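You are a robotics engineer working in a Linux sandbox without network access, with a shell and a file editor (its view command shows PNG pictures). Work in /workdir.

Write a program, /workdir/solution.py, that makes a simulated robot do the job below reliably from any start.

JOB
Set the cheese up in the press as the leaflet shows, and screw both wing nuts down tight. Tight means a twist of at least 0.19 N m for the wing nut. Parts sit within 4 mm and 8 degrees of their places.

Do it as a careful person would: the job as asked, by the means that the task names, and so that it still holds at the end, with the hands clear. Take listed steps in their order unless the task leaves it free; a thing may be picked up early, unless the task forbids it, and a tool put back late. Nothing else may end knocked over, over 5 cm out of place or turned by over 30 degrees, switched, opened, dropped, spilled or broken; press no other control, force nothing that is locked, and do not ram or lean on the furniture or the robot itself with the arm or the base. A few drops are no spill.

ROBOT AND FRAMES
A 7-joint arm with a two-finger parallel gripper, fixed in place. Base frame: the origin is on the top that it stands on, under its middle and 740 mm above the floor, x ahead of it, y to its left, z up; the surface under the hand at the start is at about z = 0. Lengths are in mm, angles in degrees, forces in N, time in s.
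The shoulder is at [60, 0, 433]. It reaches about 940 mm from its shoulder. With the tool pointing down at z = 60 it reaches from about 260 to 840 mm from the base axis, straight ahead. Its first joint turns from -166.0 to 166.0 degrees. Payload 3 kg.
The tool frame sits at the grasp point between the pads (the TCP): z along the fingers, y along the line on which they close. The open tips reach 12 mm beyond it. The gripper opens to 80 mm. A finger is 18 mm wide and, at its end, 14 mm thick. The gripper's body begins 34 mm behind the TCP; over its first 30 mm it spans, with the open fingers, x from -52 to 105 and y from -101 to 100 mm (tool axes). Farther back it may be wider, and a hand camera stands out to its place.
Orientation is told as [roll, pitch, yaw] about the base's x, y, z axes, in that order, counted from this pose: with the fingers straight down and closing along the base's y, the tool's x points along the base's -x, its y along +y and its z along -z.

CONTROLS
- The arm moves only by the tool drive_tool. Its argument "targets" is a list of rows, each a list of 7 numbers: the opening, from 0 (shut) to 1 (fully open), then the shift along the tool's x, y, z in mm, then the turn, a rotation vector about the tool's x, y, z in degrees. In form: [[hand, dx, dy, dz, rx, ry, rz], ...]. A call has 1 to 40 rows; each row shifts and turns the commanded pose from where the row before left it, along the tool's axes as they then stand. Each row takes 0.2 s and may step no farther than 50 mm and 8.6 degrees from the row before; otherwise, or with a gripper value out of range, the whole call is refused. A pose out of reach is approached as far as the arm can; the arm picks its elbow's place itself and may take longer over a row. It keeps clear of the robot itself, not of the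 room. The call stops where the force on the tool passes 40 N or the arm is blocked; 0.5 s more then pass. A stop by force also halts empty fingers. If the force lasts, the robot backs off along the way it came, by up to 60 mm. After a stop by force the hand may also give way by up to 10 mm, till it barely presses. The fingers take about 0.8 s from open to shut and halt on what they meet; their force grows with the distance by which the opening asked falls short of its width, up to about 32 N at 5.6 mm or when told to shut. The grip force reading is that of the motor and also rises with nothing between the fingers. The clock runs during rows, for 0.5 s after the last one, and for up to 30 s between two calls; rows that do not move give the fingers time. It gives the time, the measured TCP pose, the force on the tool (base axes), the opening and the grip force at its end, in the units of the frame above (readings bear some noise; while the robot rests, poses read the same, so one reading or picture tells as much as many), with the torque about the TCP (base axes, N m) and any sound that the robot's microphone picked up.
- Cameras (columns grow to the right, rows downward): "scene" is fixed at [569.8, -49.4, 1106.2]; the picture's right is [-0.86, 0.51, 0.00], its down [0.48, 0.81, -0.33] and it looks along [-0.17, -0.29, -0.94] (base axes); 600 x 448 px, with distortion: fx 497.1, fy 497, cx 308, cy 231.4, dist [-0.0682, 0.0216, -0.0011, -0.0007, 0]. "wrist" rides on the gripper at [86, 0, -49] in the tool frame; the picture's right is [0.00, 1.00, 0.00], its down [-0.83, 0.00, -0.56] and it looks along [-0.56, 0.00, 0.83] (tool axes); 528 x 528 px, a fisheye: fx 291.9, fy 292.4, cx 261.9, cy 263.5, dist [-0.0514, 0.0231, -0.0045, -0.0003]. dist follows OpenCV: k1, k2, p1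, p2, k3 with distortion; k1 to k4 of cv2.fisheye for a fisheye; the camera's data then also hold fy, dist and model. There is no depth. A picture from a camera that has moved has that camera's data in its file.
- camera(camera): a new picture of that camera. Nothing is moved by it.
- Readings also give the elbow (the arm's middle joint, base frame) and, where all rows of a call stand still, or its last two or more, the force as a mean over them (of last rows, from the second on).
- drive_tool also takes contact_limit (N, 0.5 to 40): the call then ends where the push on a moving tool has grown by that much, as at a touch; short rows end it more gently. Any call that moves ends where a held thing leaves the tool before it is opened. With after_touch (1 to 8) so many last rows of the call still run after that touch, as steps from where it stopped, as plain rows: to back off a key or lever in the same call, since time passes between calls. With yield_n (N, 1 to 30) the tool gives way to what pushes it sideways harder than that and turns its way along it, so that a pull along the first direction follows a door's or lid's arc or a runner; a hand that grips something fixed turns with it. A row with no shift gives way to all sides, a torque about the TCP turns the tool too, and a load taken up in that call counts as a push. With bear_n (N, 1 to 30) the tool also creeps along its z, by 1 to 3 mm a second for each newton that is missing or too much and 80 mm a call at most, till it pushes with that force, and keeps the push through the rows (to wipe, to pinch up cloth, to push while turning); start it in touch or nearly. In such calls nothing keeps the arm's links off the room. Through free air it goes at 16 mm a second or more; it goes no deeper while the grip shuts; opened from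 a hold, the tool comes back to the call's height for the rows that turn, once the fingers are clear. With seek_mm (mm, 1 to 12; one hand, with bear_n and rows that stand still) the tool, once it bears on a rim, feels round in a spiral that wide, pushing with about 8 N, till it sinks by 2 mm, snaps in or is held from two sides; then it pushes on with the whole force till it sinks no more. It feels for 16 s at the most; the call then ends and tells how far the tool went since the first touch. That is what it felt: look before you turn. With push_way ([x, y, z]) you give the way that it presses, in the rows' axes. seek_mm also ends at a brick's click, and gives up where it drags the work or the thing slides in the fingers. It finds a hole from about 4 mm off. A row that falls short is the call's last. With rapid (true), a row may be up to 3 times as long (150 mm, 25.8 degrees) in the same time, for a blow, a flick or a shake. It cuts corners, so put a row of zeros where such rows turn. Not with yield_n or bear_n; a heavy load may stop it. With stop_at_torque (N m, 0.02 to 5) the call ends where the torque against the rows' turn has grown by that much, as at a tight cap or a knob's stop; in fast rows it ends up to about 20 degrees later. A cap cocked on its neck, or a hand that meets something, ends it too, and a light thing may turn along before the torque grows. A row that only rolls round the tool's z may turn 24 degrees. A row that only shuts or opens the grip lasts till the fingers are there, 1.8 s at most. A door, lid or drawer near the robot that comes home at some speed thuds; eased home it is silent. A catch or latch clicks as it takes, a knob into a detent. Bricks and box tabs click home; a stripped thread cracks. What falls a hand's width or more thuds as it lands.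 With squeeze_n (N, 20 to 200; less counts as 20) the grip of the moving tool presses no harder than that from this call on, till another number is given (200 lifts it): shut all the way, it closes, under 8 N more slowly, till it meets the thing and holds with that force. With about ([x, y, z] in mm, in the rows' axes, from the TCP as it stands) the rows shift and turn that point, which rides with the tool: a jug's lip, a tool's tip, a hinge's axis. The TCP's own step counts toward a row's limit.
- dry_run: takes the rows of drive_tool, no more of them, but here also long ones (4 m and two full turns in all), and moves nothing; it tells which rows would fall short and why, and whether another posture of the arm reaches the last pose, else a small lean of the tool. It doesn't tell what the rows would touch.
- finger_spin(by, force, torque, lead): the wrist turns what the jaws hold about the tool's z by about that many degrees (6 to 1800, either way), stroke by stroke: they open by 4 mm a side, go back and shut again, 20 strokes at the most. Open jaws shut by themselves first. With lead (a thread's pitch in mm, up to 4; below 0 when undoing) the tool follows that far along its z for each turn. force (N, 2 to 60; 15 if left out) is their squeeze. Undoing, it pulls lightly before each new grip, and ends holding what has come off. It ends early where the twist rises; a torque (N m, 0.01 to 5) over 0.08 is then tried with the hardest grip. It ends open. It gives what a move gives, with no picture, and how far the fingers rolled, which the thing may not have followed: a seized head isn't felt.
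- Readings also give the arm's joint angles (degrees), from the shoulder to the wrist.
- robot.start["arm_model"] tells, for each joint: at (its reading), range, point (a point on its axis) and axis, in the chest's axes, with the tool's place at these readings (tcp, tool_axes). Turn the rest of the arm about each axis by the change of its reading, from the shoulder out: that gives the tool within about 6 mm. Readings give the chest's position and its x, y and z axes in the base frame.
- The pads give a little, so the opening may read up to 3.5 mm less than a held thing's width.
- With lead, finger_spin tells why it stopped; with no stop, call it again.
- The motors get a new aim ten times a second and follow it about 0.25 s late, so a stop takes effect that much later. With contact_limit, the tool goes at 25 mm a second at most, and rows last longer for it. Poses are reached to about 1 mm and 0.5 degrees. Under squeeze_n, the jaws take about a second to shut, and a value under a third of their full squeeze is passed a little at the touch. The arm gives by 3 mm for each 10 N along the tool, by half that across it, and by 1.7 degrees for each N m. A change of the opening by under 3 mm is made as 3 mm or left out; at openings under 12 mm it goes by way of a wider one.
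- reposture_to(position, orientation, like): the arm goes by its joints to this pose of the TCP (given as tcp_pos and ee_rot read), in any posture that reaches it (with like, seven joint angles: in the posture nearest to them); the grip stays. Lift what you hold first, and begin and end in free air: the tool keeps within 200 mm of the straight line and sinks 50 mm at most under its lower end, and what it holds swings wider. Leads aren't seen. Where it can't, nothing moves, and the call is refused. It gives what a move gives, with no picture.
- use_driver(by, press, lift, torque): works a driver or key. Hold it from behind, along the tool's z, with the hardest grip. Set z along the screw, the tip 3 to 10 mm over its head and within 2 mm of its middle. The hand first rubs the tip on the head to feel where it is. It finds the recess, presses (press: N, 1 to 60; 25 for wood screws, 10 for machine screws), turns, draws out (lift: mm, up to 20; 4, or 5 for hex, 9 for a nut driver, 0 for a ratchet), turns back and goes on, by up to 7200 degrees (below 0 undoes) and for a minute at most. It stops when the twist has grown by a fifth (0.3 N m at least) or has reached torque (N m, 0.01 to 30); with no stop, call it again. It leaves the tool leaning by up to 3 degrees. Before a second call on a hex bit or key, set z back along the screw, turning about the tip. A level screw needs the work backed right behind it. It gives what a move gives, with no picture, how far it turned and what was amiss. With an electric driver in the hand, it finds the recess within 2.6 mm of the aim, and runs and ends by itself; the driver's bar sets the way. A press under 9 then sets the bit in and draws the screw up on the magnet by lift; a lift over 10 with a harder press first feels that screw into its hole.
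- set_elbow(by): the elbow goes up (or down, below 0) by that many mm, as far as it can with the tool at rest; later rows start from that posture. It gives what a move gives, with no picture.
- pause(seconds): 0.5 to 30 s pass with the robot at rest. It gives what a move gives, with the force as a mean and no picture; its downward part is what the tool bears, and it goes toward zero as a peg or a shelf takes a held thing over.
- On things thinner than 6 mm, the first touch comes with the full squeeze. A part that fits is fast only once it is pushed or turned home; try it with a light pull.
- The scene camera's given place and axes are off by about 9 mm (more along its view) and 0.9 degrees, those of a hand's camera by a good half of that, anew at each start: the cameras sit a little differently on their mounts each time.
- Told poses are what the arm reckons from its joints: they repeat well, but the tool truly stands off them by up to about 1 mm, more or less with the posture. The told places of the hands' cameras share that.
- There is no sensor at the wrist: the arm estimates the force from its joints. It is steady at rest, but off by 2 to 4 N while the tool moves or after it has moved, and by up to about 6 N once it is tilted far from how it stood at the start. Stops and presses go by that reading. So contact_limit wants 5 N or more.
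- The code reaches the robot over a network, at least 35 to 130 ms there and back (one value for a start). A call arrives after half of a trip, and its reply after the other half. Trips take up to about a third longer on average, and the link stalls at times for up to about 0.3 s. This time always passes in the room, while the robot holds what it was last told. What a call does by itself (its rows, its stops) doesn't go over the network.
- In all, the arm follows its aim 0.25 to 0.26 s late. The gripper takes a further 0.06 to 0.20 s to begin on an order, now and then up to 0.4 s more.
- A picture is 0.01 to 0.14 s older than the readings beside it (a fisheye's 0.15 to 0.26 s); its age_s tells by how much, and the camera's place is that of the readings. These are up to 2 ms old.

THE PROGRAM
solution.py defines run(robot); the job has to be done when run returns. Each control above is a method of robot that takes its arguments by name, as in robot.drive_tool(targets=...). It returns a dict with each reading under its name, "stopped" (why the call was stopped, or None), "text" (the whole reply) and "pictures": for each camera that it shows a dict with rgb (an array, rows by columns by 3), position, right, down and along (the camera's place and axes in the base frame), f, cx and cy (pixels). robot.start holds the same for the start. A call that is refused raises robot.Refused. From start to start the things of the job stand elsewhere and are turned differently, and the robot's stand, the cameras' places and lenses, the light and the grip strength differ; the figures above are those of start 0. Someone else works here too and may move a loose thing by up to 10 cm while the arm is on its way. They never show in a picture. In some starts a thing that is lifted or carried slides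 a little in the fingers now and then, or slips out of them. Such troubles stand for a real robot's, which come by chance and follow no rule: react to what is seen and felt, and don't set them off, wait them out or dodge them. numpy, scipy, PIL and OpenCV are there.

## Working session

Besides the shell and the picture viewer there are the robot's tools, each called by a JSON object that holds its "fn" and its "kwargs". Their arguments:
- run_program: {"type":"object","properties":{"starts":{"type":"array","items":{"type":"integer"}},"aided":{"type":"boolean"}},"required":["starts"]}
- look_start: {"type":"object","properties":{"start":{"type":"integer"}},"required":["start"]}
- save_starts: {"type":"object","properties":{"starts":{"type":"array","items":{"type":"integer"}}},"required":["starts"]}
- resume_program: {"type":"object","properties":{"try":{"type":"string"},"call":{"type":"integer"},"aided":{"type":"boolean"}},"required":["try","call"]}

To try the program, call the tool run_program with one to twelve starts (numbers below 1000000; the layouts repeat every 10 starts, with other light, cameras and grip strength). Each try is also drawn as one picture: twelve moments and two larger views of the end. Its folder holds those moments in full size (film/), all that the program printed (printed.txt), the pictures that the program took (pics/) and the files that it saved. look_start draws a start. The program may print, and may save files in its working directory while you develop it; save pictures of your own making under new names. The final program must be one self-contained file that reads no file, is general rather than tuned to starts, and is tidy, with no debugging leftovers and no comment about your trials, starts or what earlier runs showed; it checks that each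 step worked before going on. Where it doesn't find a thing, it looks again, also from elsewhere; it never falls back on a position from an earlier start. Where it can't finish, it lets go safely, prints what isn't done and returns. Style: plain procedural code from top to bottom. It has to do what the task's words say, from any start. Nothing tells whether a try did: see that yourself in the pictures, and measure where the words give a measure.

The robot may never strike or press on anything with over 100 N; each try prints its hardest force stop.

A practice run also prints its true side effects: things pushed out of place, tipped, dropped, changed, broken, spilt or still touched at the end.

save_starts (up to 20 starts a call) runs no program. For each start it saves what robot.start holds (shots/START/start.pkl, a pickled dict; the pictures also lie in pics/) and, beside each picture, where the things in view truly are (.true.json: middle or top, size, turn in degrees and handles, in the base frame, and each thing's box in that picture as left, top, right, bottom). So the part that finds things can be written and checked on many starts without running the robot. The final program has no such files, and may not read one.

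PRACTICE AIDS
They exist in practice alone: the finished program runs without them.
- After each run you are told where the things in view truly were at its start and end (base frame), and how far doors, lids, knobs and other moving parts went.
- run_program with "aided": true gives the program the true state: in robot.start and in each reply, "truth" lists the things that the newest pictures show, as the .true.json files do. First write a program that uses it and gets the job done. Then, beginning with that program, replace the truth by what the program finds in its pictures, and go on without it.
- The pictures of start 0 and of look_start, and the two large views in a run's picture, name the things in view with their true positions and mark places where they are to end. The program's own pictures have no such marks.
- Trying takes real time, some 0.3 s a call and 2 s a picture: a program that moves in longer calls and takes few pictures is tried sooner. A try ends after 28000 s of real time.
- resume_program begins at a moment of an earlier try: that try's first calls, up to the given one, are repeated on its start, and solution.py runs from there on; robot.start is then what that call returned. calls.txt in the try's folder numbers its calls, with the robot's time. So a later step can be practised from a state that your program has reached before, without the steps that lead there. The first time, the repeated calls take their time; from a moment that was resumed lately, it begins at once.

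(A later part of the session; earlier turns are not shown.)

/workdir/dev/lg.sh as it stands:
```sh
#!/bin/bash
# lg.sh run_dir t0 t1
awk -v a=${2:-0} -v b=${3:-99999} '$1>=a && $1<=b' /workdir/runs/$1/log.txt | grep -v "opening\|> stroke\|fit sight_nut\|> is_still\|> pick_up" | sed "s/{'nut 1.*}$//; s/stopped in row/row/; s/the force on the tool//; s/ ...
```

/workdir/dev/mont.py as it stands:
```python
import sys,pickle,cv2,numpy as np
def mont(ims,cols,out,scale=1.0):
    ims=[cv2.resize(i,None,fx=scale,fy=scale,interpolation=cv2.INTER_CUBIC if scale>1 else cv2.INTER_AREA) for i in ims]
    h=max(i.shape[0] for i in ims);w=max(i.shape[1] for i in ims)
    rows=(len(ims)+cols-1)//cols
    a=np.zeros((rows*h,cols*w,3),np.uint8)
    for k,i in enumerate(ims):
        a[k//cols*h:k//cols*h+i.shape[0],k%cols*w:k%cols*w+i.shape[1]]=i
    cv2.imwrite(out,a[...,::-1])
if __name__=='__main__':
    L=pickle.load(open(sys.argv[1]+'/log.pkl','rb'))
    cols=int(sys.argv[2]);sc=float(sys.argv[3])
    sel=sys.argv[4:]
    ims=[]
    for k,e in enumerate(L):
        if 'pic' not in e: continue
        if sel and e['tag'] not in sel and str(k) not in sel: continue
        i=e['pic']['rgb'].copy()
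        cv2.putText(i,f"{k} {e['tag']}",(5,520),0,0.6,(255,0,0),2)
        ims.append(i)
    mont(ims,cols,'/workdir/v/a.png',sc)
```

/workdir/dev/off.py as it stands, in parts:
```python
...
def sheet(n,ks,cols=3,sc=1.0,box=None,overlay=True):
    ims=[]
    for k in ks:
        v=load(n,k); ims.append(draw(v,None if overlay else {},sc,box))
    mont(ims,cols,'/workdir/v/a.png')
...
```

View /workdir/runs/024_start63/film.png

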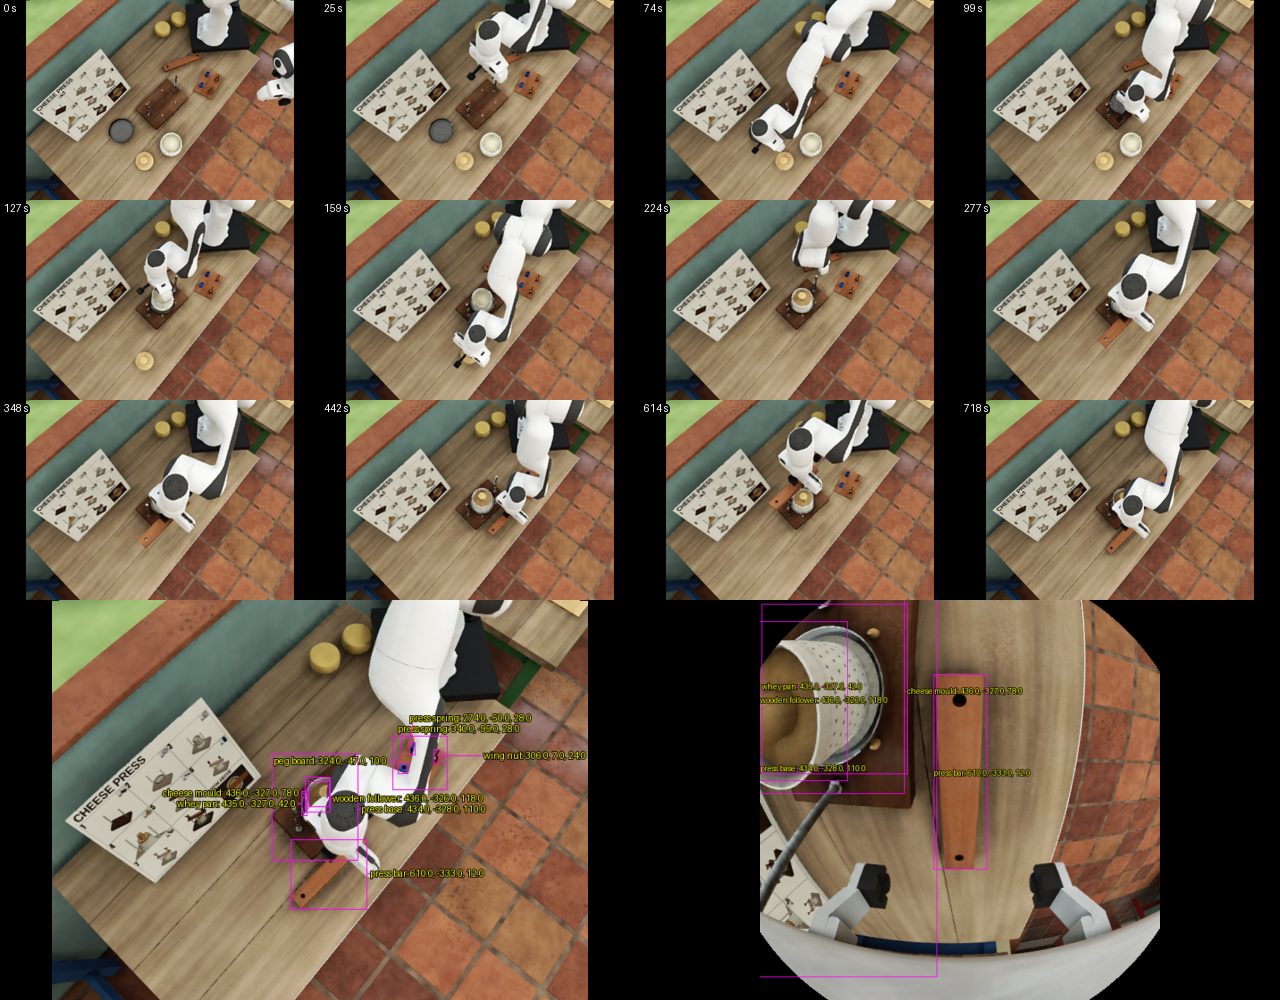

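```bash
cd /workdir/dev; awk '$1>=204 && $1<=270' ../runs/024_start63/log.txt | cut -c1-250; ./lg.sh 024_start63 327 720 190 | grep -v "travelled\|drive feel_to" | head -90
```

```text
 204.6 look 20 check_seat p=[ 431.2 -330.7  237.1] rpy=[-0.1  0.8 86.4] gap 53.4
 204.6   fit check_press press  p=[ 431.1 -331.9    0. ] rpy=[  0.    0.  -48.6] 0.81 change p=[ 0.2 -0.3  0. ] rpy=[0.  0.  0.1] 
 204.6   fit_near check_seat follower p=[ 431.3 -332.    89.1] rpy=[-0.   0.6 86.4] 0.84 change p=[-0.1 -0.2  1.1] rpy=[-0.   0.6 -0. ] 
 204.6 > pick_up bar {'nut 1': 240.0, 'nut 2': 240.0}
 204.6 > grip bar {'nut 1': 240.0, 'nut 2': 240.0}
 217.8    travelled: p=[182.2, -222.5, 109.3] rot=[0.2, 0.1, 108.4] F=[-0.2, 1.0, -1.0] T=[-0.08, -0.16, 0.09] gap=53.4 q=[-60, 24, 7, 149, 154, -7, 44] 
 217.8 > is_still_there bar {'nut 1': 240.0, 'nut 2': 240.0}
 218.9 look 21 is_still_there p=[ 182.4 -222.7  109.4] rpy=[  0.2   0.1 108.5] gap 53.4
 218.9   find bar 140 p=[ 171.  -185.9    0. ] rpy=[  0.    0.  108.4] 0.75 0.5 0.54 0.42 0.55 
 220.4    opening 65: p=[182.4, -222.7, 109.4] rot=[0.2, 0.2, 108.5] F=[-0.1, 1.3, -0.7] T=[-0.11, -0.16, 0.15] gap=64.4 q=[-60, 24, 7, 149, 154, -7, 44] 
 224.3    drive feel_to 11 {'contact_limit': 7.0}: p=[183.2, -221.5, 18.4] rot=[0.1, 0.1, 108.5] F=[0.4, 0.4, 0.0] T=[0.01, -0.03, 0.1] gap=64.4 q=[-41, 42, -6, 144, 144, 7, 61] 
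 226.0    opening 0: p=[183.3, -221.5, 18.6] rot=[0.0, 0.1, 108.4] F=[1.4, 1.0, 0.0] T=[0.26, 0.19, 0.01] gap=41.8 q=[-41, 42, -6, 144, 144, 7, 61] 
 226.0 > set_aside {'nut 1': 240.0, 'nut 2': 240.0}
 229.8 > set_down 28.0 {'nut 1': 240.0, 'nut 2': 240.0}
 232.2    drive feel_to 10 {'contact_limit': 7.0}: p=[243.3, -311.8, 18.7] rot=[0.0, 0.2, 108.4] F=[2.3, 0.4, -2.5] T=[-0.19, 0.24, 0.09] gap=41.8 q=[-62, 47, 12, 126, 130, -11, 67] stopped in row 9: the force on the tool changed by as much as was as
 233.2    drive feel_to 4 {'contact_limit': 7.0}: p=[243.8, -311.5, 18.7] rot=[0.0, 0.1, 108.4] F=[0.2, 0.5, -2.8] T=[-0.08, 0.07, 0.03] gap=41.8 q=[-62, 47, 12, 126, 130, -12, 67] stopped in row 2: the force on the tool changed by as much as was ask
 234.3    opening 58: p=[242.1, -311.5, 19.0] rot=[0.0, 0.0, 108.6] F=[-2.3, 1.5, 1.6] T=[-0.25, 0.12, 0.09] gap=57.2 q=[-63, 47, 12, 127, 130, -12, 67] 
 236.3 > grip bar {'nut 1': 240.0, 'nut 2': 240.0}
 245.1       swing off [-56.4  18.    0.  170.6  -0.   -8.6  15.3] [-61.4  18.6  12.3 169.5  27.4  -8.7  -5.4]
 245.1    travelled: p=[220.1, -239.7, 109.6] rot=[-0.1, -0.2, -71.5] F=[1.5, 2.1, -1.1] T=[-0.18, 0.01, -0.03] gap=57.7 q=[-61, 19, 12, 170, 27, -9, -5] 
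 245.1 > is_still_there bar {'nut 1': 240.0, 'nut 2': 240.0}
 246.2 look 22 is_still_there p=[ 220.  -239.9  109.6] rpy=[ -0.1  -0.1 -71.6] gap 57.7
 246.2   find bar 140 p=[ 232.2 -275.6    0. ] rpy=[  0.    0.  108.6] 0.78 0.54 0.58 0.48 0.48 
 247.7    opening 65: p=[220.0, -239.8, 109.5] rot=[-0.1, -0.1, -71.6] F=[1.4, 2.0, -1.3] T=[-0.16, 0.0, -0.03] gap=64.7 q=[-61, 19, 12, 169, 27, -9, -5] 
 251.4    drive feel_to 10 {'contact_limit': 7.0}: p=[219.9, -239.3, 20.0] rot=[0.1, 0.4, -71.1] F=[1.3, 1.2, -0.3] T=[-0.09, 0.2, 0.15] gap=64.7 q=[-66, 43, 12, 160, 22, -23, -5] 
 252.9    opening 0: p=[219.8, -239.2, 19.8] rot=[0.1, 0.3, -71.1] F=[0.9, 2.4, 3.4] T=[-0.31, 0.09, 0.24] gap=41.8 q=[-66, 43, 13, 160, 22, -23, -5] 
 254.0 look 23 grip p=[ 219.9 -239.    19.9] rpy=[  0.1   0.5 -71.1] gap 41.8
 254.0   fit_near sits_in_hand bar p=[ 232.  -274.9    1.9] rpy=[  0.   -0.1 -71.3] 0.76 change p=[-0.5 -0.2  1.9] rpy=[ 0.  -0.3  0.1] 
 257.9 > aim bar {'nut 1': 240.0, 'nut 2': 240.0}
 263.3    travelled: p=[436.4, -336.4, 272.6] rot=[0.1, 0.5, -48.3] F=[0.1, 0.9, -4.0] T=[-0.14, 0.04, 0.03] gap=41.8 q=[-42, 7, 0, 136, 0, 38, 6] 
 265.2 look 24 aim p=[ 436.2 -337.5  258. ] rpy=[  0.1   0.6 -48.4] gap 41.8
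 265.2   fit_near sits_in_hand bar p=[ 461.6 -365.2  239.6] rpy=[  0.    0.2 -48.4] 0.78 change p=[-0.2  0.8 -0.3] rpy=[0.  0.2 0.2] 
 265.2   fit check_press press  p=[ 430.7 -333.2    0. ] rpy=[  0.    0.  -48.9] 0.39 change p=[ 0.8 -1.5  0. ] rpy=[ 0.   0.  -0.2] 
 268.5 look 25 check_press p=[ 436.1 -337.3  319.8] rpy=[  0.1   0.6 -48.4] gap 41.8
 268.5   find press 200 NONE 
 268.5 PRINT Mishap: the press is not seen.
 268.5 > back_off {'nut 1': 240.0, 'nut 2': 240.0}
 327.0 > aim bar 
 335.9 look 28 aim p=[ 436.1 -336.8 257.5] rpy=[ -0.1 0. -48.7] gap 41.8
 335.9 fit_near sits_in_hand bar p=[ 461. -364.4 240.8] rpy=[ 0.2 -0.4 -48.7] 0.83 change p=[-0.6 0.6 0.3] rpy=[ 0. -0.3 0.2] 
 335.9 fit check_press press p=[ 429.8 -334. 0. ] rpy=[ 0. 0. -49.1] 0.39 change p=[ 0.8 -2.7 0. ] rpy=[ 0. 0. -0.4] 
 339.1 look 29 check_press p=[ 436.8 -336.4 319.5] rpy=[ -0.1 0. -48.7] gap 41.8
 339.1 find press 200 NONE 
 339.1 PRINT Mishap: the press is not seen.
 339.1 > back_off 
 341.4 drive back_off 1 {'contact_limit': 20}: p=[436.8, -336.4, 319.6] rot=[-0.1, 0.0, -48.7] F=[0.0, 0.9, -3.5] gap=41.8 q=[-38, 2, -4, 134, 0, 44, 7] 
 341.4 > set_aside 
 348.3 > set_down 330.03285143590637 
 376.3 > grip bar 
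 385.7 look 30 is_still_there p=[ 634.5 -363.2 109.3] rpy=[ 0. -0.1 131.1] gap 57.8
 385.7 find bar 140 p=[ 608.5 -335.2 0. ] rpy=[ 0. 0. 131.4] 0.82 0.53 0.57 0.49 0.45 
 394.0 look 31 grip p=[ 634.1 -364. 18.4] rpy=[ 0.2 0.3 131.2] gap 41.8
 394.0 fit_near sits_in_hand bar p=[ 609.2 -336. 1. ] rpy=[ 0. 0. 131.4] 0.76 change p=[-0.9 -0. 1.1] rpy=[-0. -0.1 0. ] 
 398.1 > aim bar 
 407.3 look 32 aim p=[ 435.7 -337.5 257.7] rpy=[ 0.3 0.1 -49.4] gap 41.8
 407.3 fit_near sits_in_hand bar p=[ 459.8 -365.2 241.1] rpy=[ 0.1 -0.4 -49.2] 0.81 change p=[-0.7 -0. 0.6] rpy=[-0. -0.2 -0. ] 
 407.3 fit check_press press p=[ 432.7 -331.3 0. ] rpy=[ 0. 0. -49.3] 0.85 change p=[0.8 1.3 0. ] rpy=[ 0. 0. -0.7] 
 407.3 fit aim press near p=[ 433.9 -331.1 0. ] rpy=[ 0. 0. -48.7] 0.69 change p=[1.4 2.3 0. ] rpy=[ 0. 0. -0.] 
 413.4 > lead_in bar 
 416.6 PRINT Mishap: the bar missed its rod.
 416.6 > back_off 
 419.2 drive back_off 3 {'contact_limit': 20}: p=[410.0, -304.0, 253.1] rot=[-0.4, 0.6, -48.8] F=[1.0, 1.3, -3.9] gap=41.8 q=[-36, 4, -5, 144, 0, 33, 8] 
 419.2 > set_aside 
 425.1 > set_down 263.67551430608717 
 448.5 > grip bar 
 450.5 look 33 is_still_there p=[ 499. -181.2 108.8] rpy=[ -0.1 0.2 -49. ] gap 57.8
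 450.5 find bar 140 p=[ 525. -209.6 0. ] rpy=[ 0. 0. 131.2] 0.79 0.5 0.56 0.47 
 458.8 look 34 grip p=[ 500. -180.9 19. ] rpy=[ -0.2 0.3 -49. ] gap 41.8
 458.8 fit_near sits_in_hand bar p=[ 525. -208.9 1.4] rpy=[ -0. -0.2 -48.9] 0.80 change p=[-0.5 0.4 1.3] rpy=[-0. -0.2 -0.1] 
 462.6 > aim bar 
 468.9 look 35 aim p=[ 435.4 -338.4 256.7] rpy=[ -0.1 0.4 -48.5] gap 41.8
 468.9 fit_near sits_in_hand bar p=[ 460.6 -366. 239.2] rpy=[ 0.1 0.1 -48.4] 0.78 change p=[-0.1 0.1 0.2] rpy=[-0. 0.1 0.1] 
 468.9 fit check_press press p=[ 430.5 -333. 0. ] rpy=[ 0. 0. -49.4] 0.46 change p=[ 0.5 -1.5 0. ] rpy=[ 0. 0. -0.7] 
 468.9 fit aim press near p=[ 431.2 -331.6 0. ] rpy=[ 0. 0. -48.7] 0.00 change p=[0. 0. 0.] rpy=[ 0. 0. -0.] 
 474.9 > lead_in bar 
 479.6 PRINT Mishap: the bar missed its rod.
 479.6 > back_off 
 482.1 drive back_off 2 {'contact_limit': 20}: p=[406.6, -304.2, 253.6] rot=[-0.4, 0.3, -48.8] F=[2.5, 1.2, -3.3] gap=41.8 q=[-38, 3, -3, 145, 0, 32, 8] 
 482.1 > set_aside 
 487.2 > set_down 264.0424063625731 
 512.2 > grip bar 
 514.5 look 36 is_still_there p=[ 285.9 -396.5 108.7] rpy=[ -0.1 0.2 -49. ] gap 57.7
 514.5 find bar 140 p=[ 311. -425.1 0. ] rpy=[ 0. 0. 131.3] 0.73 0.5 0.53 0.45 0.44 
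 522.8 look 37 grip p=[ 285.7 -397.2 19.2] rpy=[ -0.2 0.1 -48.9] gap 41.8
 522.8 fit_near sits_in_hand bar p=[ 311. -424.6 1.5] rpy=[ -0. -0.2 -48.5] 0.77 change p=[-0.2 0.2 1.4] rpy=[-0. -0.3 0.2] 
 526.9 > aim bar 
 533.1 look 38 aim p=[ 435.9 -337.3 258. ] rpy=[ -0.2 0.3 -49.3] gap 41.8
 533.1 fit_near sits_in_hand bar p=[ 461.1 -365.3 240.7] rpy=[ 0. 0.2 -48.9] 0.79 change p=[ 0.5 -0.2 0.6] rpy=[ 0. 0.1 -0. ] 
 533.1 fit check_press press p=[ 427.4 -331.8 0. ] rpy=[ 0. 0. -51.3] 0.35 change p=[-2.3 -3. 0. ] rpy=[ 0. 0. -2.6] 
 536.3 look 39 check_press p=[ 436.4 -337.9 319.6] rpy=[ -0.2 0.3 -49.3] gap 41.8
 536.3 find press 200 NONE 
 536.3 PRINT Mishap: the press is not seen.
 536.3 > back_off 
 538.5 drive back_off 1 {'contact_limit': 20}: p=[436.4, -337.9, 319.6] rot=[-0.2, 0.3, -49.3] F=[2.5, 1.6, -5.1] gap=41.8 q=[-44, 2, 2, 134, 0, 44, 8] 
 538.5 > set_aside 
 545.2 > set_down 329.9536298893948 
 573.3 > grip bar 
 583.0 look 40 is_still_there p=[ 635.7 -365. 109.5] rpy=[ 0. 0.2 131.1] gap 57.7
 583.0 find bar 140 p=[ 609.9 -336.7 0. ] rpy=[ 0. 0. 131.] 0.81 0.54 0.55 0.5 
 591.2 look 41 grip p=[ 634.7 -364.8 19.1] rpy=[ -0.2 -0.2 131.1] gap 41.8
 591.2 fit_near sits_in_hand bar p=[ 610.2 -336.8 1. ] rpy=[ 0.1 -0. 131.1] 0.77 change p=[-0.5 -0.4 0.9] rpy=[-0. -0. 0.] 
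 595.1 > aim bar 
 604.0 look 42 aim p=[ 436.4 -337.5 258.4] rpy=[ -0.6 -0.2 -48.8] gap 41.8
 604.0 fit_near sits_in_hand bar p=[ 460.5 -364.3 241.5] rpy=[ -0.3 -0.2 -48.6] 0.79 change p=[-1.2 0.5 1.2] rpy=[-0. -0.2 0.2] 
 604.0 fit check_press press p=[ 426. -332.4 0. ] rpy=[ 0. 0. -51.6] 0.40 change p=[-2.8 -4.5 0. ] rpy=[ 0. 0. -3.] 
 607.3 look 43 check_press p=[ 436.5 -337.3 320.5] rpy=[ -0.6 -0.2 -48.8] gap 41.8
 607.3 find press 200 NONE 
 607.3 PRINT Mishap: the press is not seen.
 607.3 > back_off 
 609.6 drive back_off 1 {'contact_limit': 20}: p=[436.5, -337.3, 320.6] rot=[-0.6, -0.2, -48.8] F=[1.3, 1.0, -3.1] gap=41.8 q=[-38, 2, -3, 134, -1, 44, 8] 
 609.6 > set_aside 
 616.7 > set_down 331.2100573288434 
 644.6 > grip bar 
 654.1 look 44 is_still_there p=[ 636.8 -364.6 108.9] rpy=[ 0.2 -0.1 131.3] gap 57.7
 654.1 find bar 140 p=[ 611.5 -337.5 0. ] rpy=[ 0. 0. 131.4] 0.78 0.53 0.51 0.47 0.42 
 662.4 look 45 grip p=[ 637.3 -366.2 18.7] rpy=[ -0.2 0.3 131.8] gap 41.8
 662.4 fit_near sits_in_hand bar p=[ 611.8 -337.6 1.2] rpy=[ -0.1 -0.2 131.5] 0.78 change p=[-0.2 -0.1 1.2] rpy=[ 0. -0.2 0.1] 
 666.3 > aim bar 
 675.1 look 46 aim p=[ 436. -336.5 256.9] rpy=[ -0.2 0.3 -48.4] gap 41.8
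 675.1 fit_near sits_in_hand bar p=[ 460.9 -364.1 239.9] rpy=[ -0.1 -0.2 -48.5] 0.80 change p=[-1.2 0.4 0.5] rpy=[0. 0.1 0.2] 
 675.1 fit check_press press p=[ 425.7 -332.5 0. ] rpy=[ 0. 0. -51.8] 0.35 change p=[-3. -4.8 0. ] rpy=[ 0. 0. -3.1] 
 678.6 look 47 check_press p=[ 436. -336.5 319.8] rpy=[ -0.2 0.3 -48.4] gap 41.8
 678.6 find press 200 NONE 
 678.6 PRINT Mishap: the press is not seen.
 678.6 PRINT Stopped: the bar could not be put in its place. Not done: the bar over the rods; the first spring on its rod; the second spring on its rod; the first wing nut on its rod; the se
 678.6 > let_go 
 678.6 > set_aside 
```

```bash
cd /workdir/dev; python3 -c "
from off import *
sheet('/workdir/runs/024_start63',[20,21,22,23,24,25],3,1.0)"
```

```text
(no output)
```

View /workdir/v/a.png

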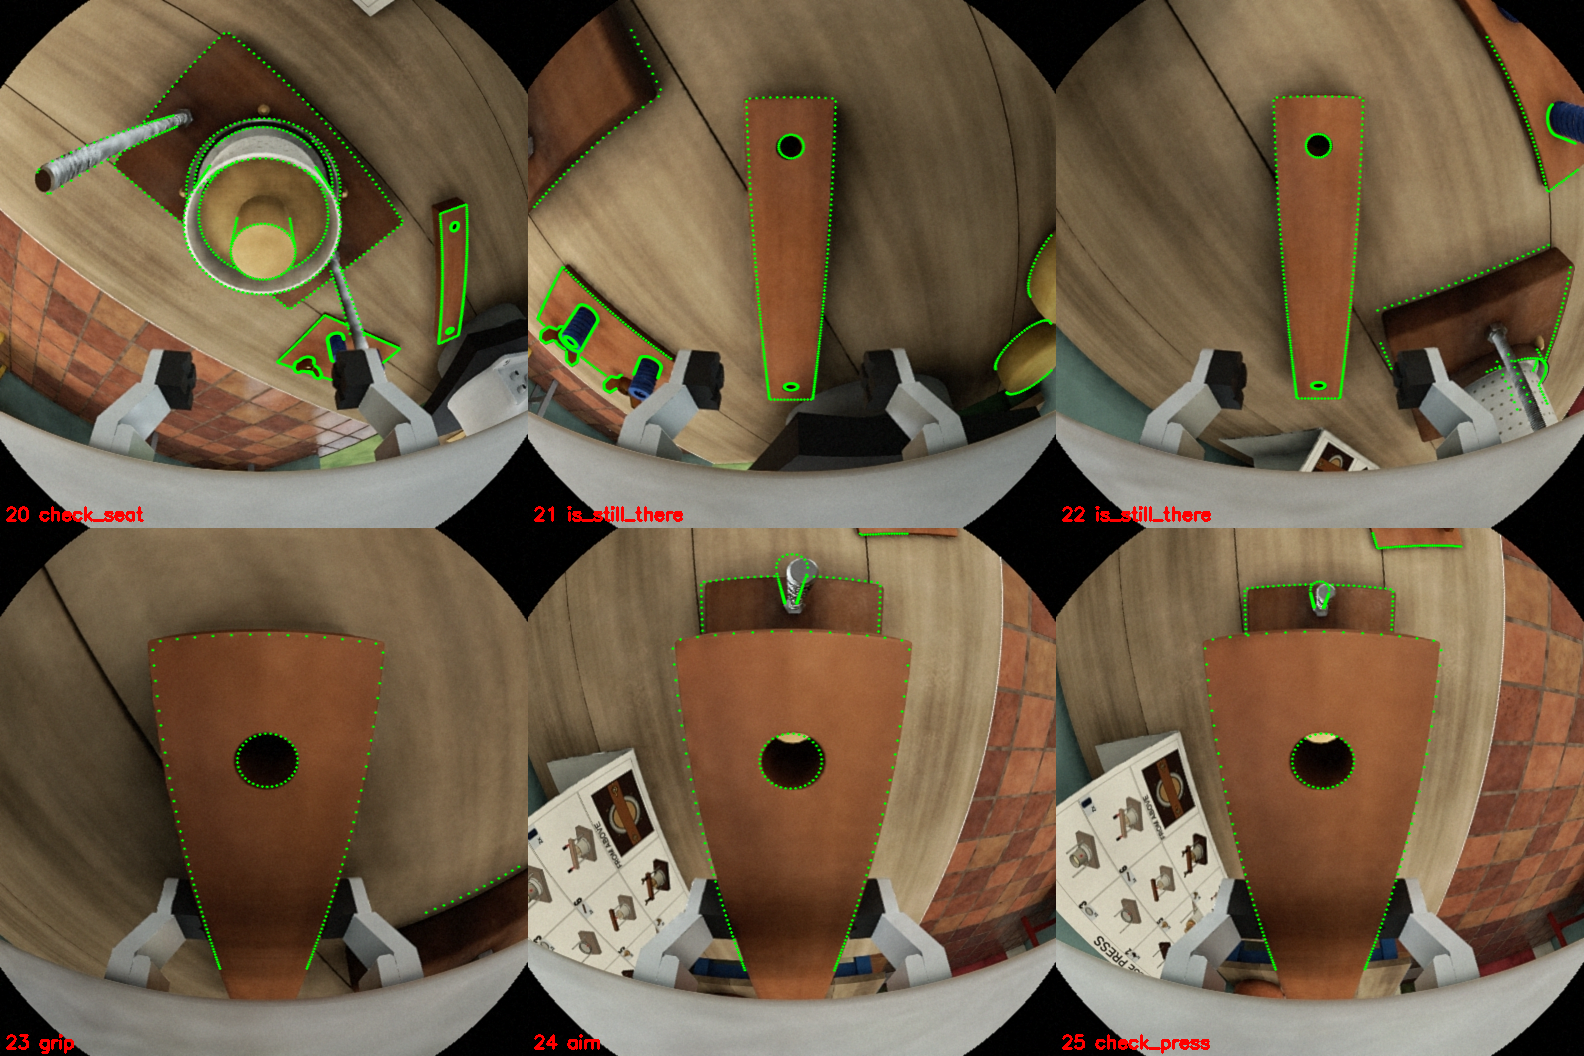

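```bash
cd /workdir/dev; for s in 66 68 69; do echo "=== $s"; grep -n "check_press press\|find press\|PRINT\|swing off\|> set_aside\|> put_in\|SOUND" ../runs/024_start$s/log.txt | sed "s/{'nut 1.*}$//; s/  */ /g" | cut -d: -f2- | cut -c1-170; done
```

```text
=== 66
 0.0 find press 700 p=[ 551.1 -126.1 0. ] rpy=[0. 0. 6.7] 0.83 0.44 
 0.0 find press 700 p=[ 552.1 -124.9 0. ] rpy=[0. 0. 4.6] 0.75 0.59 
 3.6 swing off [-14.4 -0. 0. 133.1 0. 46.9 0. ] [ -6.6 0. -8. 133. 0.4 47.1 -0.6]
 4.7 find press 400 p=[ 547.4 -126. 0. ] rpy=[0. 0. 6.4] 0.74 0.31 0.3 
 80.3 fit check_press press p=[ 545.7 -126. 0. ] rpy=[0. 0. 6.3] 0.78 change p=[0. 1. 0.] rpy=[ 0. 0. -0.] 
 93.2 fit check_press press p=[ 546.2 -126.2 0. ] rpy=[0. 0. 6.3] 0.99 change p=[0.5 0.7 0. ] rpy=[ 0. 0. -0.] 
 112.0 fit check_press press p=[ 546.1 -126.1 0. ] rpy=[0. 0. 6.3] 0.99 change p=[0.4 0.8 0. ] rpy=[ 0. 0. -0.1] 
 123.8 fit check_press press p=[ 546.1 -126.3 0. ] rpy=[0. 0. 6.1] 0.94 change p=[0.4 0.7 0. ] rpy=[ 0. 0. -0.2] 
 137.3 > set_aside 
 168.8 fit check_press press p=[ 546. -125.9 0. ] rpy=[0. 0. 6.3] 0.99 change p=[0.3 1. 0. ] rpy=[ 0. 0. -0.] 
 178.9 fit check_press press p=[ 545.9 -126.1 0. ] rpy=[0. 0. 6.3] 0.93 change p=[0.2 0.8 0. ] rpy=[ 0. 0. -0.] 
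 195.9 > set_aside 
 239.1 fit check_press press p=[ 545.1 -126.5 0. ] rpy=[0. 0. 6.5] 0.78 change p=[-0.6 0.5 0. ] rpy=[0. 0. 0.1] 
 256.5 fit check_press press p=[ 544.9 -126.2 0. ] rpy=[0. 0. 6.2] 0.89 change p=[-0.8 0.8 0. ] rpy=[ 0. 0. -0.1] 
 267.4 swing off [ 13.8 19.7 9.2 153.4 156.7 -7.8 -89.5] [ 14.1 19.1 10.6 154.4 151.6 -7.3 -82.6]
 275.1 > set_aside 
 315.7 fit check_press press p=[ 546.3 -128.5 0. ] rpy=[0. 0. 6.2] 0.91 change p=[ 0.3 -1.7 0. ] rpy=[ 0. 0. -0.1] 
 325.1 PRINT Mishap: the spring missed its rod.
 327.3 > set_aside 
 373.6 fit check_press press p=[ 550.9 -127.9 0. ] rpy=[0. 0. 6.6] 0.92 change p=[ 4.9 -1.6 0. ] rpy=[0. 0. 0.3] 
 376.6 find press 200 p=[ 550.9 -127.9 0. ] rpy=[0. 0. 6.7] 0.94 0.2 
 376.6 PRINT Mishap: the press has been moved.
 378.8 > set_aside 
 436.1 fit check_press press p=[ 550.8 -127. 0. ] rpy=[0. 0. 6.7] 0.90 change p=[0. 0.9 0. ] rpy=[0. 0. 0.] 
 451.9 fit check_press press p=[ 551.1 -126.8 0. ] rpy=[0. 0. 6.8] 0.91 change p=[0.3 1.1 0. ] rpy=[0. 0. 0.1] 
 473.7 swing off [-24.1 2.2 0. 142.3 0.1 35.8 29.2] [-12.1 2.2 -11.8 142.5 0.6 35.5 28.9]
 475.5 fit check_press press p=[ 550.1 -125.1 0. ] rpy=[0. 0. 6.6] 0.92 change p=[-0.4 2.9 0. ] rpy=[ 0. 0. -0.1] 
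 485.3 PRINT Mishap: the spring missed its rod.
 487.5 > set_aside 
 515.6 swing off [-19.8 17.1 -0. 166. 0. -3. 18.2] [-19.5 17.1 1.4 165.8 6.5 -2.8 13.2]
 530.3 swing off [ 9.3 -0.2 1.1 169.7 -1.1 10.3 18.8] [ 1.2 -0.2 9. 169.6 -1.6 10.5 19.1]
 535.3 fit check_press press p=[ 549.6 -125.7 0. ] rpy=[0. 0. 6.5] 0.91 change p=[-1. 2.3 0. ] rpy=[ 0. 0. -0.2] 
 551.0 fit check_press press p=[ 550. -124.7 0. ] rpy=[0. 0. 6.6] 0.94 change p=[-0.5 3.3 0. ] rpy=[ 0. 0. -0.1] 
 576.2 fit check_press press p=[ 551.4 -127.6 0. ] rpy=[0. 0. 6.6] 0.85 change p=[0.5 0.3 0. ] rpy=[ 0. 0. -0.] 
 601.1 swing off [ 29.4 22.7 8.7 150.2 155.3 -8. 57. ] [ 30.3 22.4 9.3 151.2 150.4 -7.6 63.3]
 609.2 > set_aside 
 638.2 PRINT Mishap: the fingers did not close well on the nut.
 693.4 fit check_press press p=[ 550.2 -125. 0. ] rpy=[0. 0. 6.7] 0.79 change p=[-0.3 3. 0. ] rpy=[0. 0. 0.] 
 717.4 fit check_press press p=[ 548.9 -126.3 0. ] rpy=[0. 0. 6.6] 0.92 change p=[-1.8 1.8 0. ] rpy=[ 0. 0. -0.] 
 864.3 fit check_press press p=[ 548. -126.2 0. ] rpy=[0. 0. 6.7] 0.96 change p=[-2.7 2. 0. ] rpy=[0. 0. 0.1] 
 870.3 fit check_press press p=[ 548.6 -128.8 0. ] rpy=[0. 0. 6.7] 0.95 change p=[-2.4 -0.6 0. ] rpy=[0. 0. 0.] 
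1017.3 fit check_press press p=[ 546.8 -129.7 0. ] rpy=[0. 0. 6.4] 0.97 change p=[-4.3 -1.3 0. ] rpy=[ 0. 0. -0.2] 
1019.4 find press 200 p=[ 547.3 -129.7 0. ] rpy=[0. 0. 6.4] 0.91 0.19 0.15 
1019.4 PRINT Mishap: the press has been moved.
1023.2 fit check_press press p=[ 547.4 -129.4 0. ] rpy=[0. 0. 6.4] 0.99 change p=[0.1 0.3 0. ] rpy=[0. 0. 0.1] 
1051.3 fit check_press press p=[ 546.8 -130.7 0. ] rpy=[0. 0. 5.9] 0.96 change p=[-0.6 -0.9 0. ] rpy=[ 0. 0. -0.5] 
1053.3 PRINT The cheese is set up in the press and both wing nuts are tight.
=== 68
 0.0 find press 700 p=[567.3 48. 0. ] rpy=[ 0. 0. 178.4] 0.73 
 0.0 find press 700 p=[544.2 50.5 0. ] rpy=[ 0. 0. 177.5] 0.72 0.38 0.27 
 7.2 swing off [ 5.4 0.4 -0. 132.7 -0. 47. -0. ] [ 21.9 0.4 -16.6 132.6 0.4 47.2 -0.1]
 8.3 find press 400 p=[567.4 49.2 0. ] rpy=[ 0. 0. 177.4] 0.87 0.41 0.34 
 21.6 swing off [ 8. -0.2 -0. 142.4 -0. 37.9 -87.6] [ 1.3 -0.3 6.6 142.4 0.2 37.7 -87.9]
 85.6 fit check_press press p=[570.6 49.5 0. ] rpy=[ 0. 0. -2.7] 0.52 change p=[1.8 0.7 0. ] rpy=[ 0. 0. -0.] 
 98.3 fit check_press press p=[568.5 49.6 0. ] rpy=[ 0. 0. -2.6] 0.91 change p=[-0.3 0.8 0. ] rpy=[0. 0. 0.1] 
 120.8 fit check_press press p=[568.7 48.8 0. ] rpy=[ 0. 0. -2.8] 0.68 change p=[-0.1 -0.1 0. ] rpy=[ 0. 0. -0.] 
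 133.5 fit check_press press p=[568.7 48.9 0. ] rpy=[ 0. 0. -2.7] 0.77 change p=[-0. 0. 0.] rpy=[0. 0. 0.] 
 148.5 > set_aside 
 185.3 fit check_press press p=[568.5 48.2 0. ] rpy=[ 0. 0. -2.5] 0.65 change p=[-0.2 -0.7 0. ] rpy=[0. 0. 0.2] 
 198.2 fit check_press press p=[568.9 48.1 0. ] rpy=[ 0. 0. -2.6] 0.73 change p=[ 0.1 -0.7 0. ] rpy=[0. 0. 0.2] 
 215.9 > set_aside 
 260.7 fit check_press press p=[568.4 49.2 0. ] rpy=[ 0. 0. -2.4] 0.72 change p=[-0.4 0.3 0. ] rpy=[0. 0. 0.3] 
 278.7 fit check_press press p=[568. 48.3 0. ] rpy=[ 0. 0. -2.7] 0.90 change p=[-0.7 -0.6 0. ] rpy=[ 0. 0. -0.] 
 300.3 > set_aside 
 344.7 fit check_press press p=[571.7 53.5 0. ] rpy=[ 0. 0. -3.8] 0.18 change p=[2.7 4.7 0. ] rpy=[ 0. 0. -1.1] 
 347.9 find press 200 p=[601. 56.2 0. ] rpy=[ 0. 0. 172.8] 0.8 0.46 
 347.9 PRINT Mishap: the press has been moved.
 350.1 > set_aside 
 402.3 fit check_press press p=[600.3 56.4 0. ] rpy=[ 0. 0. -7.2] 0.83 change p=[-0.7 0.2 0. ] rpy=[0. 0. 0.1] 
 418.5 fit check_press press p=[600.5 56.3 0. ] rpy=[ 0. 0. -7.2] 0.93 change p=[-0.5 0.1 0. ] rpy=[0. 0. 0.] 
 423.5 swing off [ 28.7 -0. -0. 171. -0. 9. 73.7] [ 22.2 -0.2 6.5 171.1 -0.5 8.9 74.2]
 446.0 fit check_press press p=[600.2 55.5 0. ] rpy=[ 0. 0. -7.2] 0.83 change p=[-0.7 -0.8 0. ] rpy=[0. 0. 0.] 
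 461.9 fit check_press press p=[601. 54.7 0. ] rpy=[ 0. 0. -7.1] 0.87 change p=[ 0.2 -1.5 0. ] rpy=[0. 0. 0.1] 
 471.7 swing off [ 47. 22. 7.4 152. 155.5 -6.7 55.5] [ 47.7 21.6 8.5 153. 149.9 -6.4 63. ]
 479.0 > set_aside 
 507.2 PRINT Mishap: the fingers did not close well on the nut.
 558.2 > set_aside 
 581.2 swing off [ 0.1 19.1 -0. 169. -0. -8.1 -15. ] [ -0.4 19.1 2.9 168.9 7.9 -8.1 -20.5]
 603.1 fit check_press press p=[601.7 56.7 0. ] rpy=[ 0. 0. -7.2] 0.84 change p=[0.6 0.7 0. ] rpy=[0. 0. 0.1] 
 646.7 fit check_press press p=[601.1 55.3 0. ] rpy=[ 0. 0. -7.3] 0.83 change p=[ 0.2 -0.8 0. ] rpy=[ 0. 0. -0.] 
 671.0 swing off [ 10.8 0.7 -0. 140.9 -0. 38.5 -27.9] [ 23. 0.7 -12.2 140.8 0.4 38.7 -28.3]
 672.1 fit check_press press p=[600.6 55.3 0. ] rpy=[ 0. 0. -7.1] 0.79 change p=[-0.3 -1. 0. ] rpy=[0. 0. 0.1] 
 821.5 swing off [ 10.9 1.6 -0. 141.3 -0. 37.2 -27.9] [ -3.4 1.6 14.2 141.1 -0.6 37.5 -27.4]
 822.6 fit check_press press p=[600.4 55.1 0. ] rpy=[ 0. 0. -7.1] 0.79 change p=[-0.5 -1.1 0. ] rpy=[0. 0. 0.1] 
 829.0 fit check_press press p=[601.6 56. 0. ] rpy=[ 0. 0. -7.2] 0.78 change p=[ 0.6 -0. 0. ] rpy=[0. 0. 0.1] 
 976.5 fit check_press press p=[601.7 55.9 0. ] rpy=[ 0. 0. -7.2] 0.86 change p=[ 0.7 -0.2 0. ] rpy=[0. 0. 0.1] 
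 978.4 PRINT The cheese is set up in the press and both wing nuts are tight.
=== 69
 0.0 find press 700 p=[541.8 -56.9 0. ] rpy=[0. 0. 1.7] 0.82 0.25 0.33 0.39 
 0.0 find press 700 p=[562.3 -51.4 0. ] rpy=[0. 0. 1.2] 0.79 0.42 
 4.9 find press 400 p=[541.5 -55.8 0. ] rpy=[0. 0. 1.8] 0.87 0.42 0.2 0.31 
 10.6 swing off [ -6.6 6.7 0. 131.4 0. 41.9 85. ] [ -0.1 6.7 -6.6 131.4 1.3 42. 84.3]
 86.8 fit check_press press p=[536.9 -58.1 0. ] rpy=[0. 0. 1.6] 0.52 change p=[-4.2 1.3 0. ] rpy=[0. 0. 0.] 
 92.7 find press 200 p=[540. -57.8 0. ] rpy=[0. 0. 1.5] 0.95 
 105.7 fit check_press press p=[540.2 -58.1 0. ] rpy=[0. 0. 1.6] 0.93 change p=[-1. 1.2 0. ] rpy=[0. 0. 0.] 
 130.5 fit check_press press p=[541.5 -58.7 0. ] rpy=[0. 0. 1.6] 0.77 change p=[0.3 0.5 0. ] rpy=[0. 0. 0.1] 
 142.8 fit check_press press p=[541.5 -58.8 0. ] rpy=[0. 0. 1.7] 0.76 change p=[0.3 0.4 0. ] rpy=[0. 0. 0.1] 
 157.7 > set_aside 
 193.3 fit check_press press p=[541.8 -59.3 0. ] rpy=[0. 0. 1.7] 0.88 change p=[ 0.6 -0.1 0. ] rpy=[0. 0. 0.1] 
 206.7 fit check_press press p=[542.2 -59.5 0. ] rpy=[0. 0. 1.7] 0.90 change p=[ 1. -0.3 0. ] rpy=[0. 0. 0.1] 
 216.8 swing off [-41.4 25.2 8.9 147.1 154.3 -8.7 2.1] [-41.3 25.1 10.2 147.9 149.3 -8.7 8.5]
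 224.8 > set_aside 
 257.4 PRINT Mishap: the bar slipped out of the fingers.
 308.8 SOUND heard: thud
 308.8 PRINT Mishap: the arm was stopped on its way (the held thing left the tool; the commanded pose is now the measured one).
 319.1 swing off [-50.4 -2.7 -0. 163.6 0. 19.1 0. ] [-41.4 -2.8 -9.4 163.8 -1.7 18.7 1.2]
 327.3 swing off [ -50.4 -2.7 -0. 163.6 0. 19.1 -170. ] [ -41.4 -2.8 -9.4 163.6 -1.8 19.1 -168.7]
 363.0 fit check_press press p=[541.5 -59. 0. ] rpy=[0. 0. 1.9] 0.83 change p=[0.3 0.3 0. ] rpy=[0. 0. 0.3] 
 382.1 fit check_press press p=[541.4 -60. 0. ] rpy=[0. 0. 1.6] 0.95 change p=[ 0.2 -0.8 0. ] rpy=[0. 0. 0.] 
 386.9 PRINT Mishap: the arm cannot swing there (it found no way there; nothing moved).
 434.1 > set_aside 
 462.9 SOUND heard: thud
 462.9 PRINT Mishap: the arm was stopped on its way (the held thing left the tool; the commanded pose is now the measured one).
 498.4 > set_aside 
 554.4 fit check_press press p=[540.5 -64.7 0. ] rpy=[0. 0. 2.1] 0.13 change p=[-0.8 -5.4 0. ] rpy=[0. 0. 0.5] 
 558.3 find press 200 p=[567.3 -88.4 0. ] rpy=[ 0. 0. 12.9] 0.58 0.25 
 558.3 PRINT Mishap: the press has been moved.
 560.6 > set_aside 
 564.5 SOUND heard: thud, thud
 564.5 PRINT Mishap: the spring slipped out of the fingers.
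 675.0 > set_aside 
 718.8 fit check_press press p=[567.7 -88.4 0. ] rpy=[ 0. 0. 12.7] 0.75 change p=[ 0.4 -0.1 0. ] rpy=[ 0. 0. -0.2] 
 735.2 fit check_press press p=[567.7 -88.7 0. ] rpy=[ 0. 0. 12.7] 0.87 change p=[ 0.3 -0.3 0. ] rpy=[ 0. 0. -0.2] 
 759.3 fit check_press press p=[567.8 -90.4 0. ] rpy=[ 0. 0. 12.7] 0.78 change p=[ 0. -2.1 0. ] rpy=[ 0. 0. -0.2] 
 776.2 fit check_press press p=[567.1 -90.6 0. ] rpy=[ 0. 0. 12.7] 0.91 change p=[-0.7 -2.1 0. ] rpy=[ 0. 0. -0.1] 
 795.3 > set_aside 
 829.6 PRINT Mishap: the nut slipped out of the fingers.
 888.2 fit check_press press p=[567.1 -88.5 0. ] rpy=[ 0. 0. 12.6] 0.81 change p=[-0.3 -0. 0. ] rpy=[ 0. 0. -0.2] 
 930.9 fit check_press press p=[567.8 -90.4 0. ] rpy=[ 0. 0. 12.6] 0.78 change p=[-0. -2.1 0. ] rpy=[ 0. 0. -0.2] 
 954.2 swing off [-13.1 -2.5 -0. 144.8 0. 37.7 -27.8] [ -1. -2.5 -12.1 144.7 -1. 37.7 -27.2]
 955.3 fit check_press press p=[568.2 -90.8 0. ] rpy=[ 0. 0. 12.7] 0.88 change p=[ 0.3 -2.5 0. ] rpy=[ 0. 0. -0.2] 
1113.6 fit check_press press p=[568.1 -91.1 0. ] rpy=[ 0. 0. 12.7] 0.87 change p=[ 0.2 -2.8 0. ] rpy=[ 0. 0. -0.2] 
1120.1 fit check_press press p=[568.3 -88.6 0. ] rpy=[ 0. 0. 12.7] 0.86 change p=[ 0.9 -0.4 0. ] rpy=[ 0. 0. -0.1] 
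1271.3 fit check_press press p=[567.8 -89.5 0. ] rpy=[ 0. 0. 12.6] 0.78 change p=[ 0.3 -1.2 0. ] rpy=[ 0. 0. -0.3] 
1273.3 PRINT The cheese is set up in the press and both wing nuts are tight.
```

```bash
cd /workdir/dev; awk '$1>=278 && $1<=348' ../runs/024_start68/log.txt | sed "s/{'nut 1.*}$//; s/  */ /g" | cut -c1-230; ls ../runs/024_start68 | head -30; ls ../runs/024_start68/film; sed -n 150,200p ../runs/024_start68/calls.txt | cut -c1-250
```

```text
 278.7 look 25 check_seat p=[529.2 51.3 276.9] rpy=[-0.1 0.7 -2.6] gap 57.9
 278.7 fit check_press press p=[568. 48.3 0. ] rpy=[ 0. 0. -2.7] 0.90 change p=[-0.7 -0.6 0. ] rpy=[ 0. 0. -0.] 
 278.7 fit_near check_seat bar p=[567.5 48.6 150.2] rpy=[ 0.4 -0. -2.8] 0.92 change p=[-0.6 0.3 2.2] rpy=[ 0.4 -0. 0. ] 
 278.7 > pick_up spring 1 
 278.7 > grip spring 1 
 293.3 travelled: p=[254.9, 115.9, 126.6] rot=[-0.1, 0.1, 165.1] F=[0.7, -0.2, 1.2] T=[0.11, 0.11, 0.03] gap=57.9 q=[31, 19, 10, 155, 153, -7, 82] 
 293.3 > is_still_there spring 1 
 294.3 look 26 is_still_there p=[254.7 116. 126.4] rpy=[ 0. 0. 165.2] gap 57.9
 294.3 find spring 1 140 p=[254.4 115.8 10. ] rpy=[0. 0. 0.] 0.97 0.15 
 295.6 opening 46: p=[254.7, 116.0, 126.4] rot=[0.0, 0.0, 165.2] F=[0.8, -0.2, 1.1] T=[0.1, 0.12, 0.03] gap=46.9 q=[30, 19, 10, 155, 152, -7, 82] 
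 299.1 drive feel_to 10 {'contact_limit': 7.0}: p=[254.7, 115.2, 36.5] rot=[0.1, 0.3, 165.2] F=[-0.1, 0.6, 2.1] T=[-0.08, 0.01, 0.02] gap=46.9 q=[50, 38, -6, 149, 151, 8, 89] 
 300.3 opening 0: p=[254.7, 115.2, 36.6] rot=[0.1, 0.3, 165.2] F=[-0.1, 0.6, 2.4] T=[-0.05, 0.02, 0.02] gap=22.7 q=[50, 38, -6, 149, 151, 8, 89] 
 300.3 > set_aside 
 303.9 > set_down 38.0 
 306.8 drive feel_to 13 {'contact_limit': 7.0}: p=[344.2, 85.1, 26.7] rot=[0.1, 0.3, 165.2] F=[0.2, -0.1, 1.9] T=[-0.05, 0.19, -0.06] gap=22.7 q=[31, 41, -1, 139, 134, 1, 91] stopped in row 11: the force on the tool changed by as 
 307.8 drive feel_to 4 {'contact_limit': 7.0}: p=[344.2, 85.0, 26.7] rot=[0.1, 0.3, 165.2] F=[0.8, -0.8, 1.4] T=[0.12, 0.12, -0.05] gap=22.7 q=[31, 41, -1, 139, 134, 1, 91] stopped in row 3: the force on the tool changed by as muc
 309.0 opening 39: p=[344.2, 85.0, 26.6] rot=[0.1, 0.3, 165.2] F=[0.5, -0.5, 1.9] T=[0.09, 0.09, -0.05] gap=38.7 q=[31, 41, -1, 139, 134, 1, 91] 
 311.0 > grip spring 1 
 322.7 travelled: p=[344.3, 85.7, 116.1] rot=[-0.2, 0.1, -44.9] F=[1.0, 0.8, 1.5] T=[0.09, 0.04, -0.19] gap=38.7 q=[17, 16, 0, 170, 0, -6, 62] 
 322.7 > is_still_there spring 1 
 323.8 look 27 is_still_there p=[344.3 85.7 116.1] rpy=[ -0.2 0.1 -45. ] gap 38.7
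 323.8 find spring 1 140 p=[344.7 83.6 0. ] rpy=[0. 0. 0.] 0.95 0.18 
 325.1 opening 46: p=[344.2, 85.7, 116.1] rot=[-0.2, 0.1, -45.0] F=[1.0, 0.7, 1.9] T=[0.09, 0.04, -0.18] gap=46.7 q=[17, 16, 0, 170, 0, -6, 62] 
 328.8 drive feel_to 11 {'contact_limit': 7.0}: p=[344.6, 84.0, 24.8] rot=[-0.1, 0.0, -44.8] F=[0.0, -0.1, 0.4] T=[0.02, -0.05, 0.03] gap=46.7 q=[16, 40, 0, 160, 0, -21, 61] 
 330.0 opening 0: p=[344.6, 84.0, 24.9] rot=[-0.1, 0.0, -44.8] F=[0.1, -0.1, 0.6] T=[0.01, -0.06, 0.03] gap=23.0 q=[16, 40, 0, 160, 0, -21, 61] 
 331.0 look 28 grip p=[344.6 84. 24.9] rpy=[ -0.1 0. -44.8] gap 23.0
 331.0 fit_near sits_in_hand spring 1 p=[343.8 84.1 1.1] rpy=[ -0. 0.5 -44.8] 0.71 change p=[-0.9 -0.3 1.1] rpy=[-0. 0.5 -0. ] 
 334.5 > aim spring 1 
 342.1 travelled: p=[733.6, 41.9, 273.7] rot=[0.1, -0.7, -3.0] F=[-0.1, -0.6, 0.1] T=[0.02, 0.1, -0.14] gap=22.9 q=[4, 32, -1, 98, 1, 50, 6] 
 344.7 look 29 aim p=[734.4 41.3 258.2] rpy=[-0.1 -0.6 -2.7] gap 22.8
 344.7 fit_near sits_in_hand spring 1 p=[733.7 40.7 234.5] rpy=[-0. -0.6 -2.7] 0.68 change p=[-0.3 -0.2 0.1] rpy=[-0. -0.5 0. ] 
 344.7 fit check_press press p=[571.7 53.5 0. ] rpy=[ 0. 0. -3.8] 0.18 change p=[2.7 4.7 0. ] rpy=[ 0. 0. -1.1] 
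 347.9 look 30 check_press p=[734.2 41.2 319.5] rpy=[-0.2 -0.4 -2.3] gap 22.8
 347.9 find press 200 p=[601. 56.2 0. ] rpy=[ 0. 0. 172.8] 0.8 0.46 
 347.9 PRINT Mishap: the press has been moved.
 347.9 > back_off 
calls.txt
film
film.png
log.txt
pics
printed.txt
solution.py
view000.pkl
view001.pkl
view002.pkl
view003.pkl
view004.pkl
view005.pkl
view006.pkl
view007.pkl
view008.pkl
view009.pkl
view010.pkl
view011.pkl
view012.pkl
view013.pkl
view014.pkl
view015.pkl
view016.pkl
view017.pkl
view018.pkl
view019.pkl
view020.pkl
view021.pkl
view022.pkl
00_0s.png
01_50s.png
02_84s.png
03_120s.png
04_169s.png
05_236s.png
06_326s.png
07_450s.png
08_633s.png
09_741s.png
10_867s.png
11_978s.png
150 217.4 s drive_tool
151 219.4 s drive_tool
152 221.6 s drive_tool
153 222.7 s drive_tool
154 223.9 s drive_tool
155 225.9 s drive_tool
156 227.6 s reposture_to
157 229.3 s reposture_to
158 230.8 s reposture_to
159 232.5 s reposture_to
160 234.2 s reposture_to
161 235.9 s reposture_to
162 236.9 s pause
163 237.0 s camera
164 238.6 s drive_tool
165 239.6 s drive_tool
166 242.3 s drive_tool
167 243.9 s drive_tool
168 245.0 s pause
169 245.1 s camera
170 247.0 s drive_tool
171 248.5 s drive_tool
172 250.3 s reposture_to
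173 251.7 s reposture_to
174 254.2 s reposture_to
175 256.4 s reposture_to
176 258.7 s reposture_to
177 259.6 s drive_tool
178 260.7 s pause
179 260.8 s camera
180 262.5 s drive_tool
181 263.2 s drive_tool
182 264.2 s drive_tool
183 265.2 s drive_tool
184 266.2 s drive_tool
185 269.3 s drive_tool
186 274.6 s drive_tool
187 275.8 s drive_tool
188 277.6 s drive_tool
189 278.7 s pause
190 278.7 s camera
191 281.6 s reposture_to
192 282.9 s reposture_to
193 284.2 s reposture_to
194 285.5 s reposture_to
195 286.8 s reposture_to
196 288.1 s reposture_to
197 289.4 s reposture_to
198 290.7 s reposture_to
199 292.0 s reposture_to
200 293.3 s reposture_to
```

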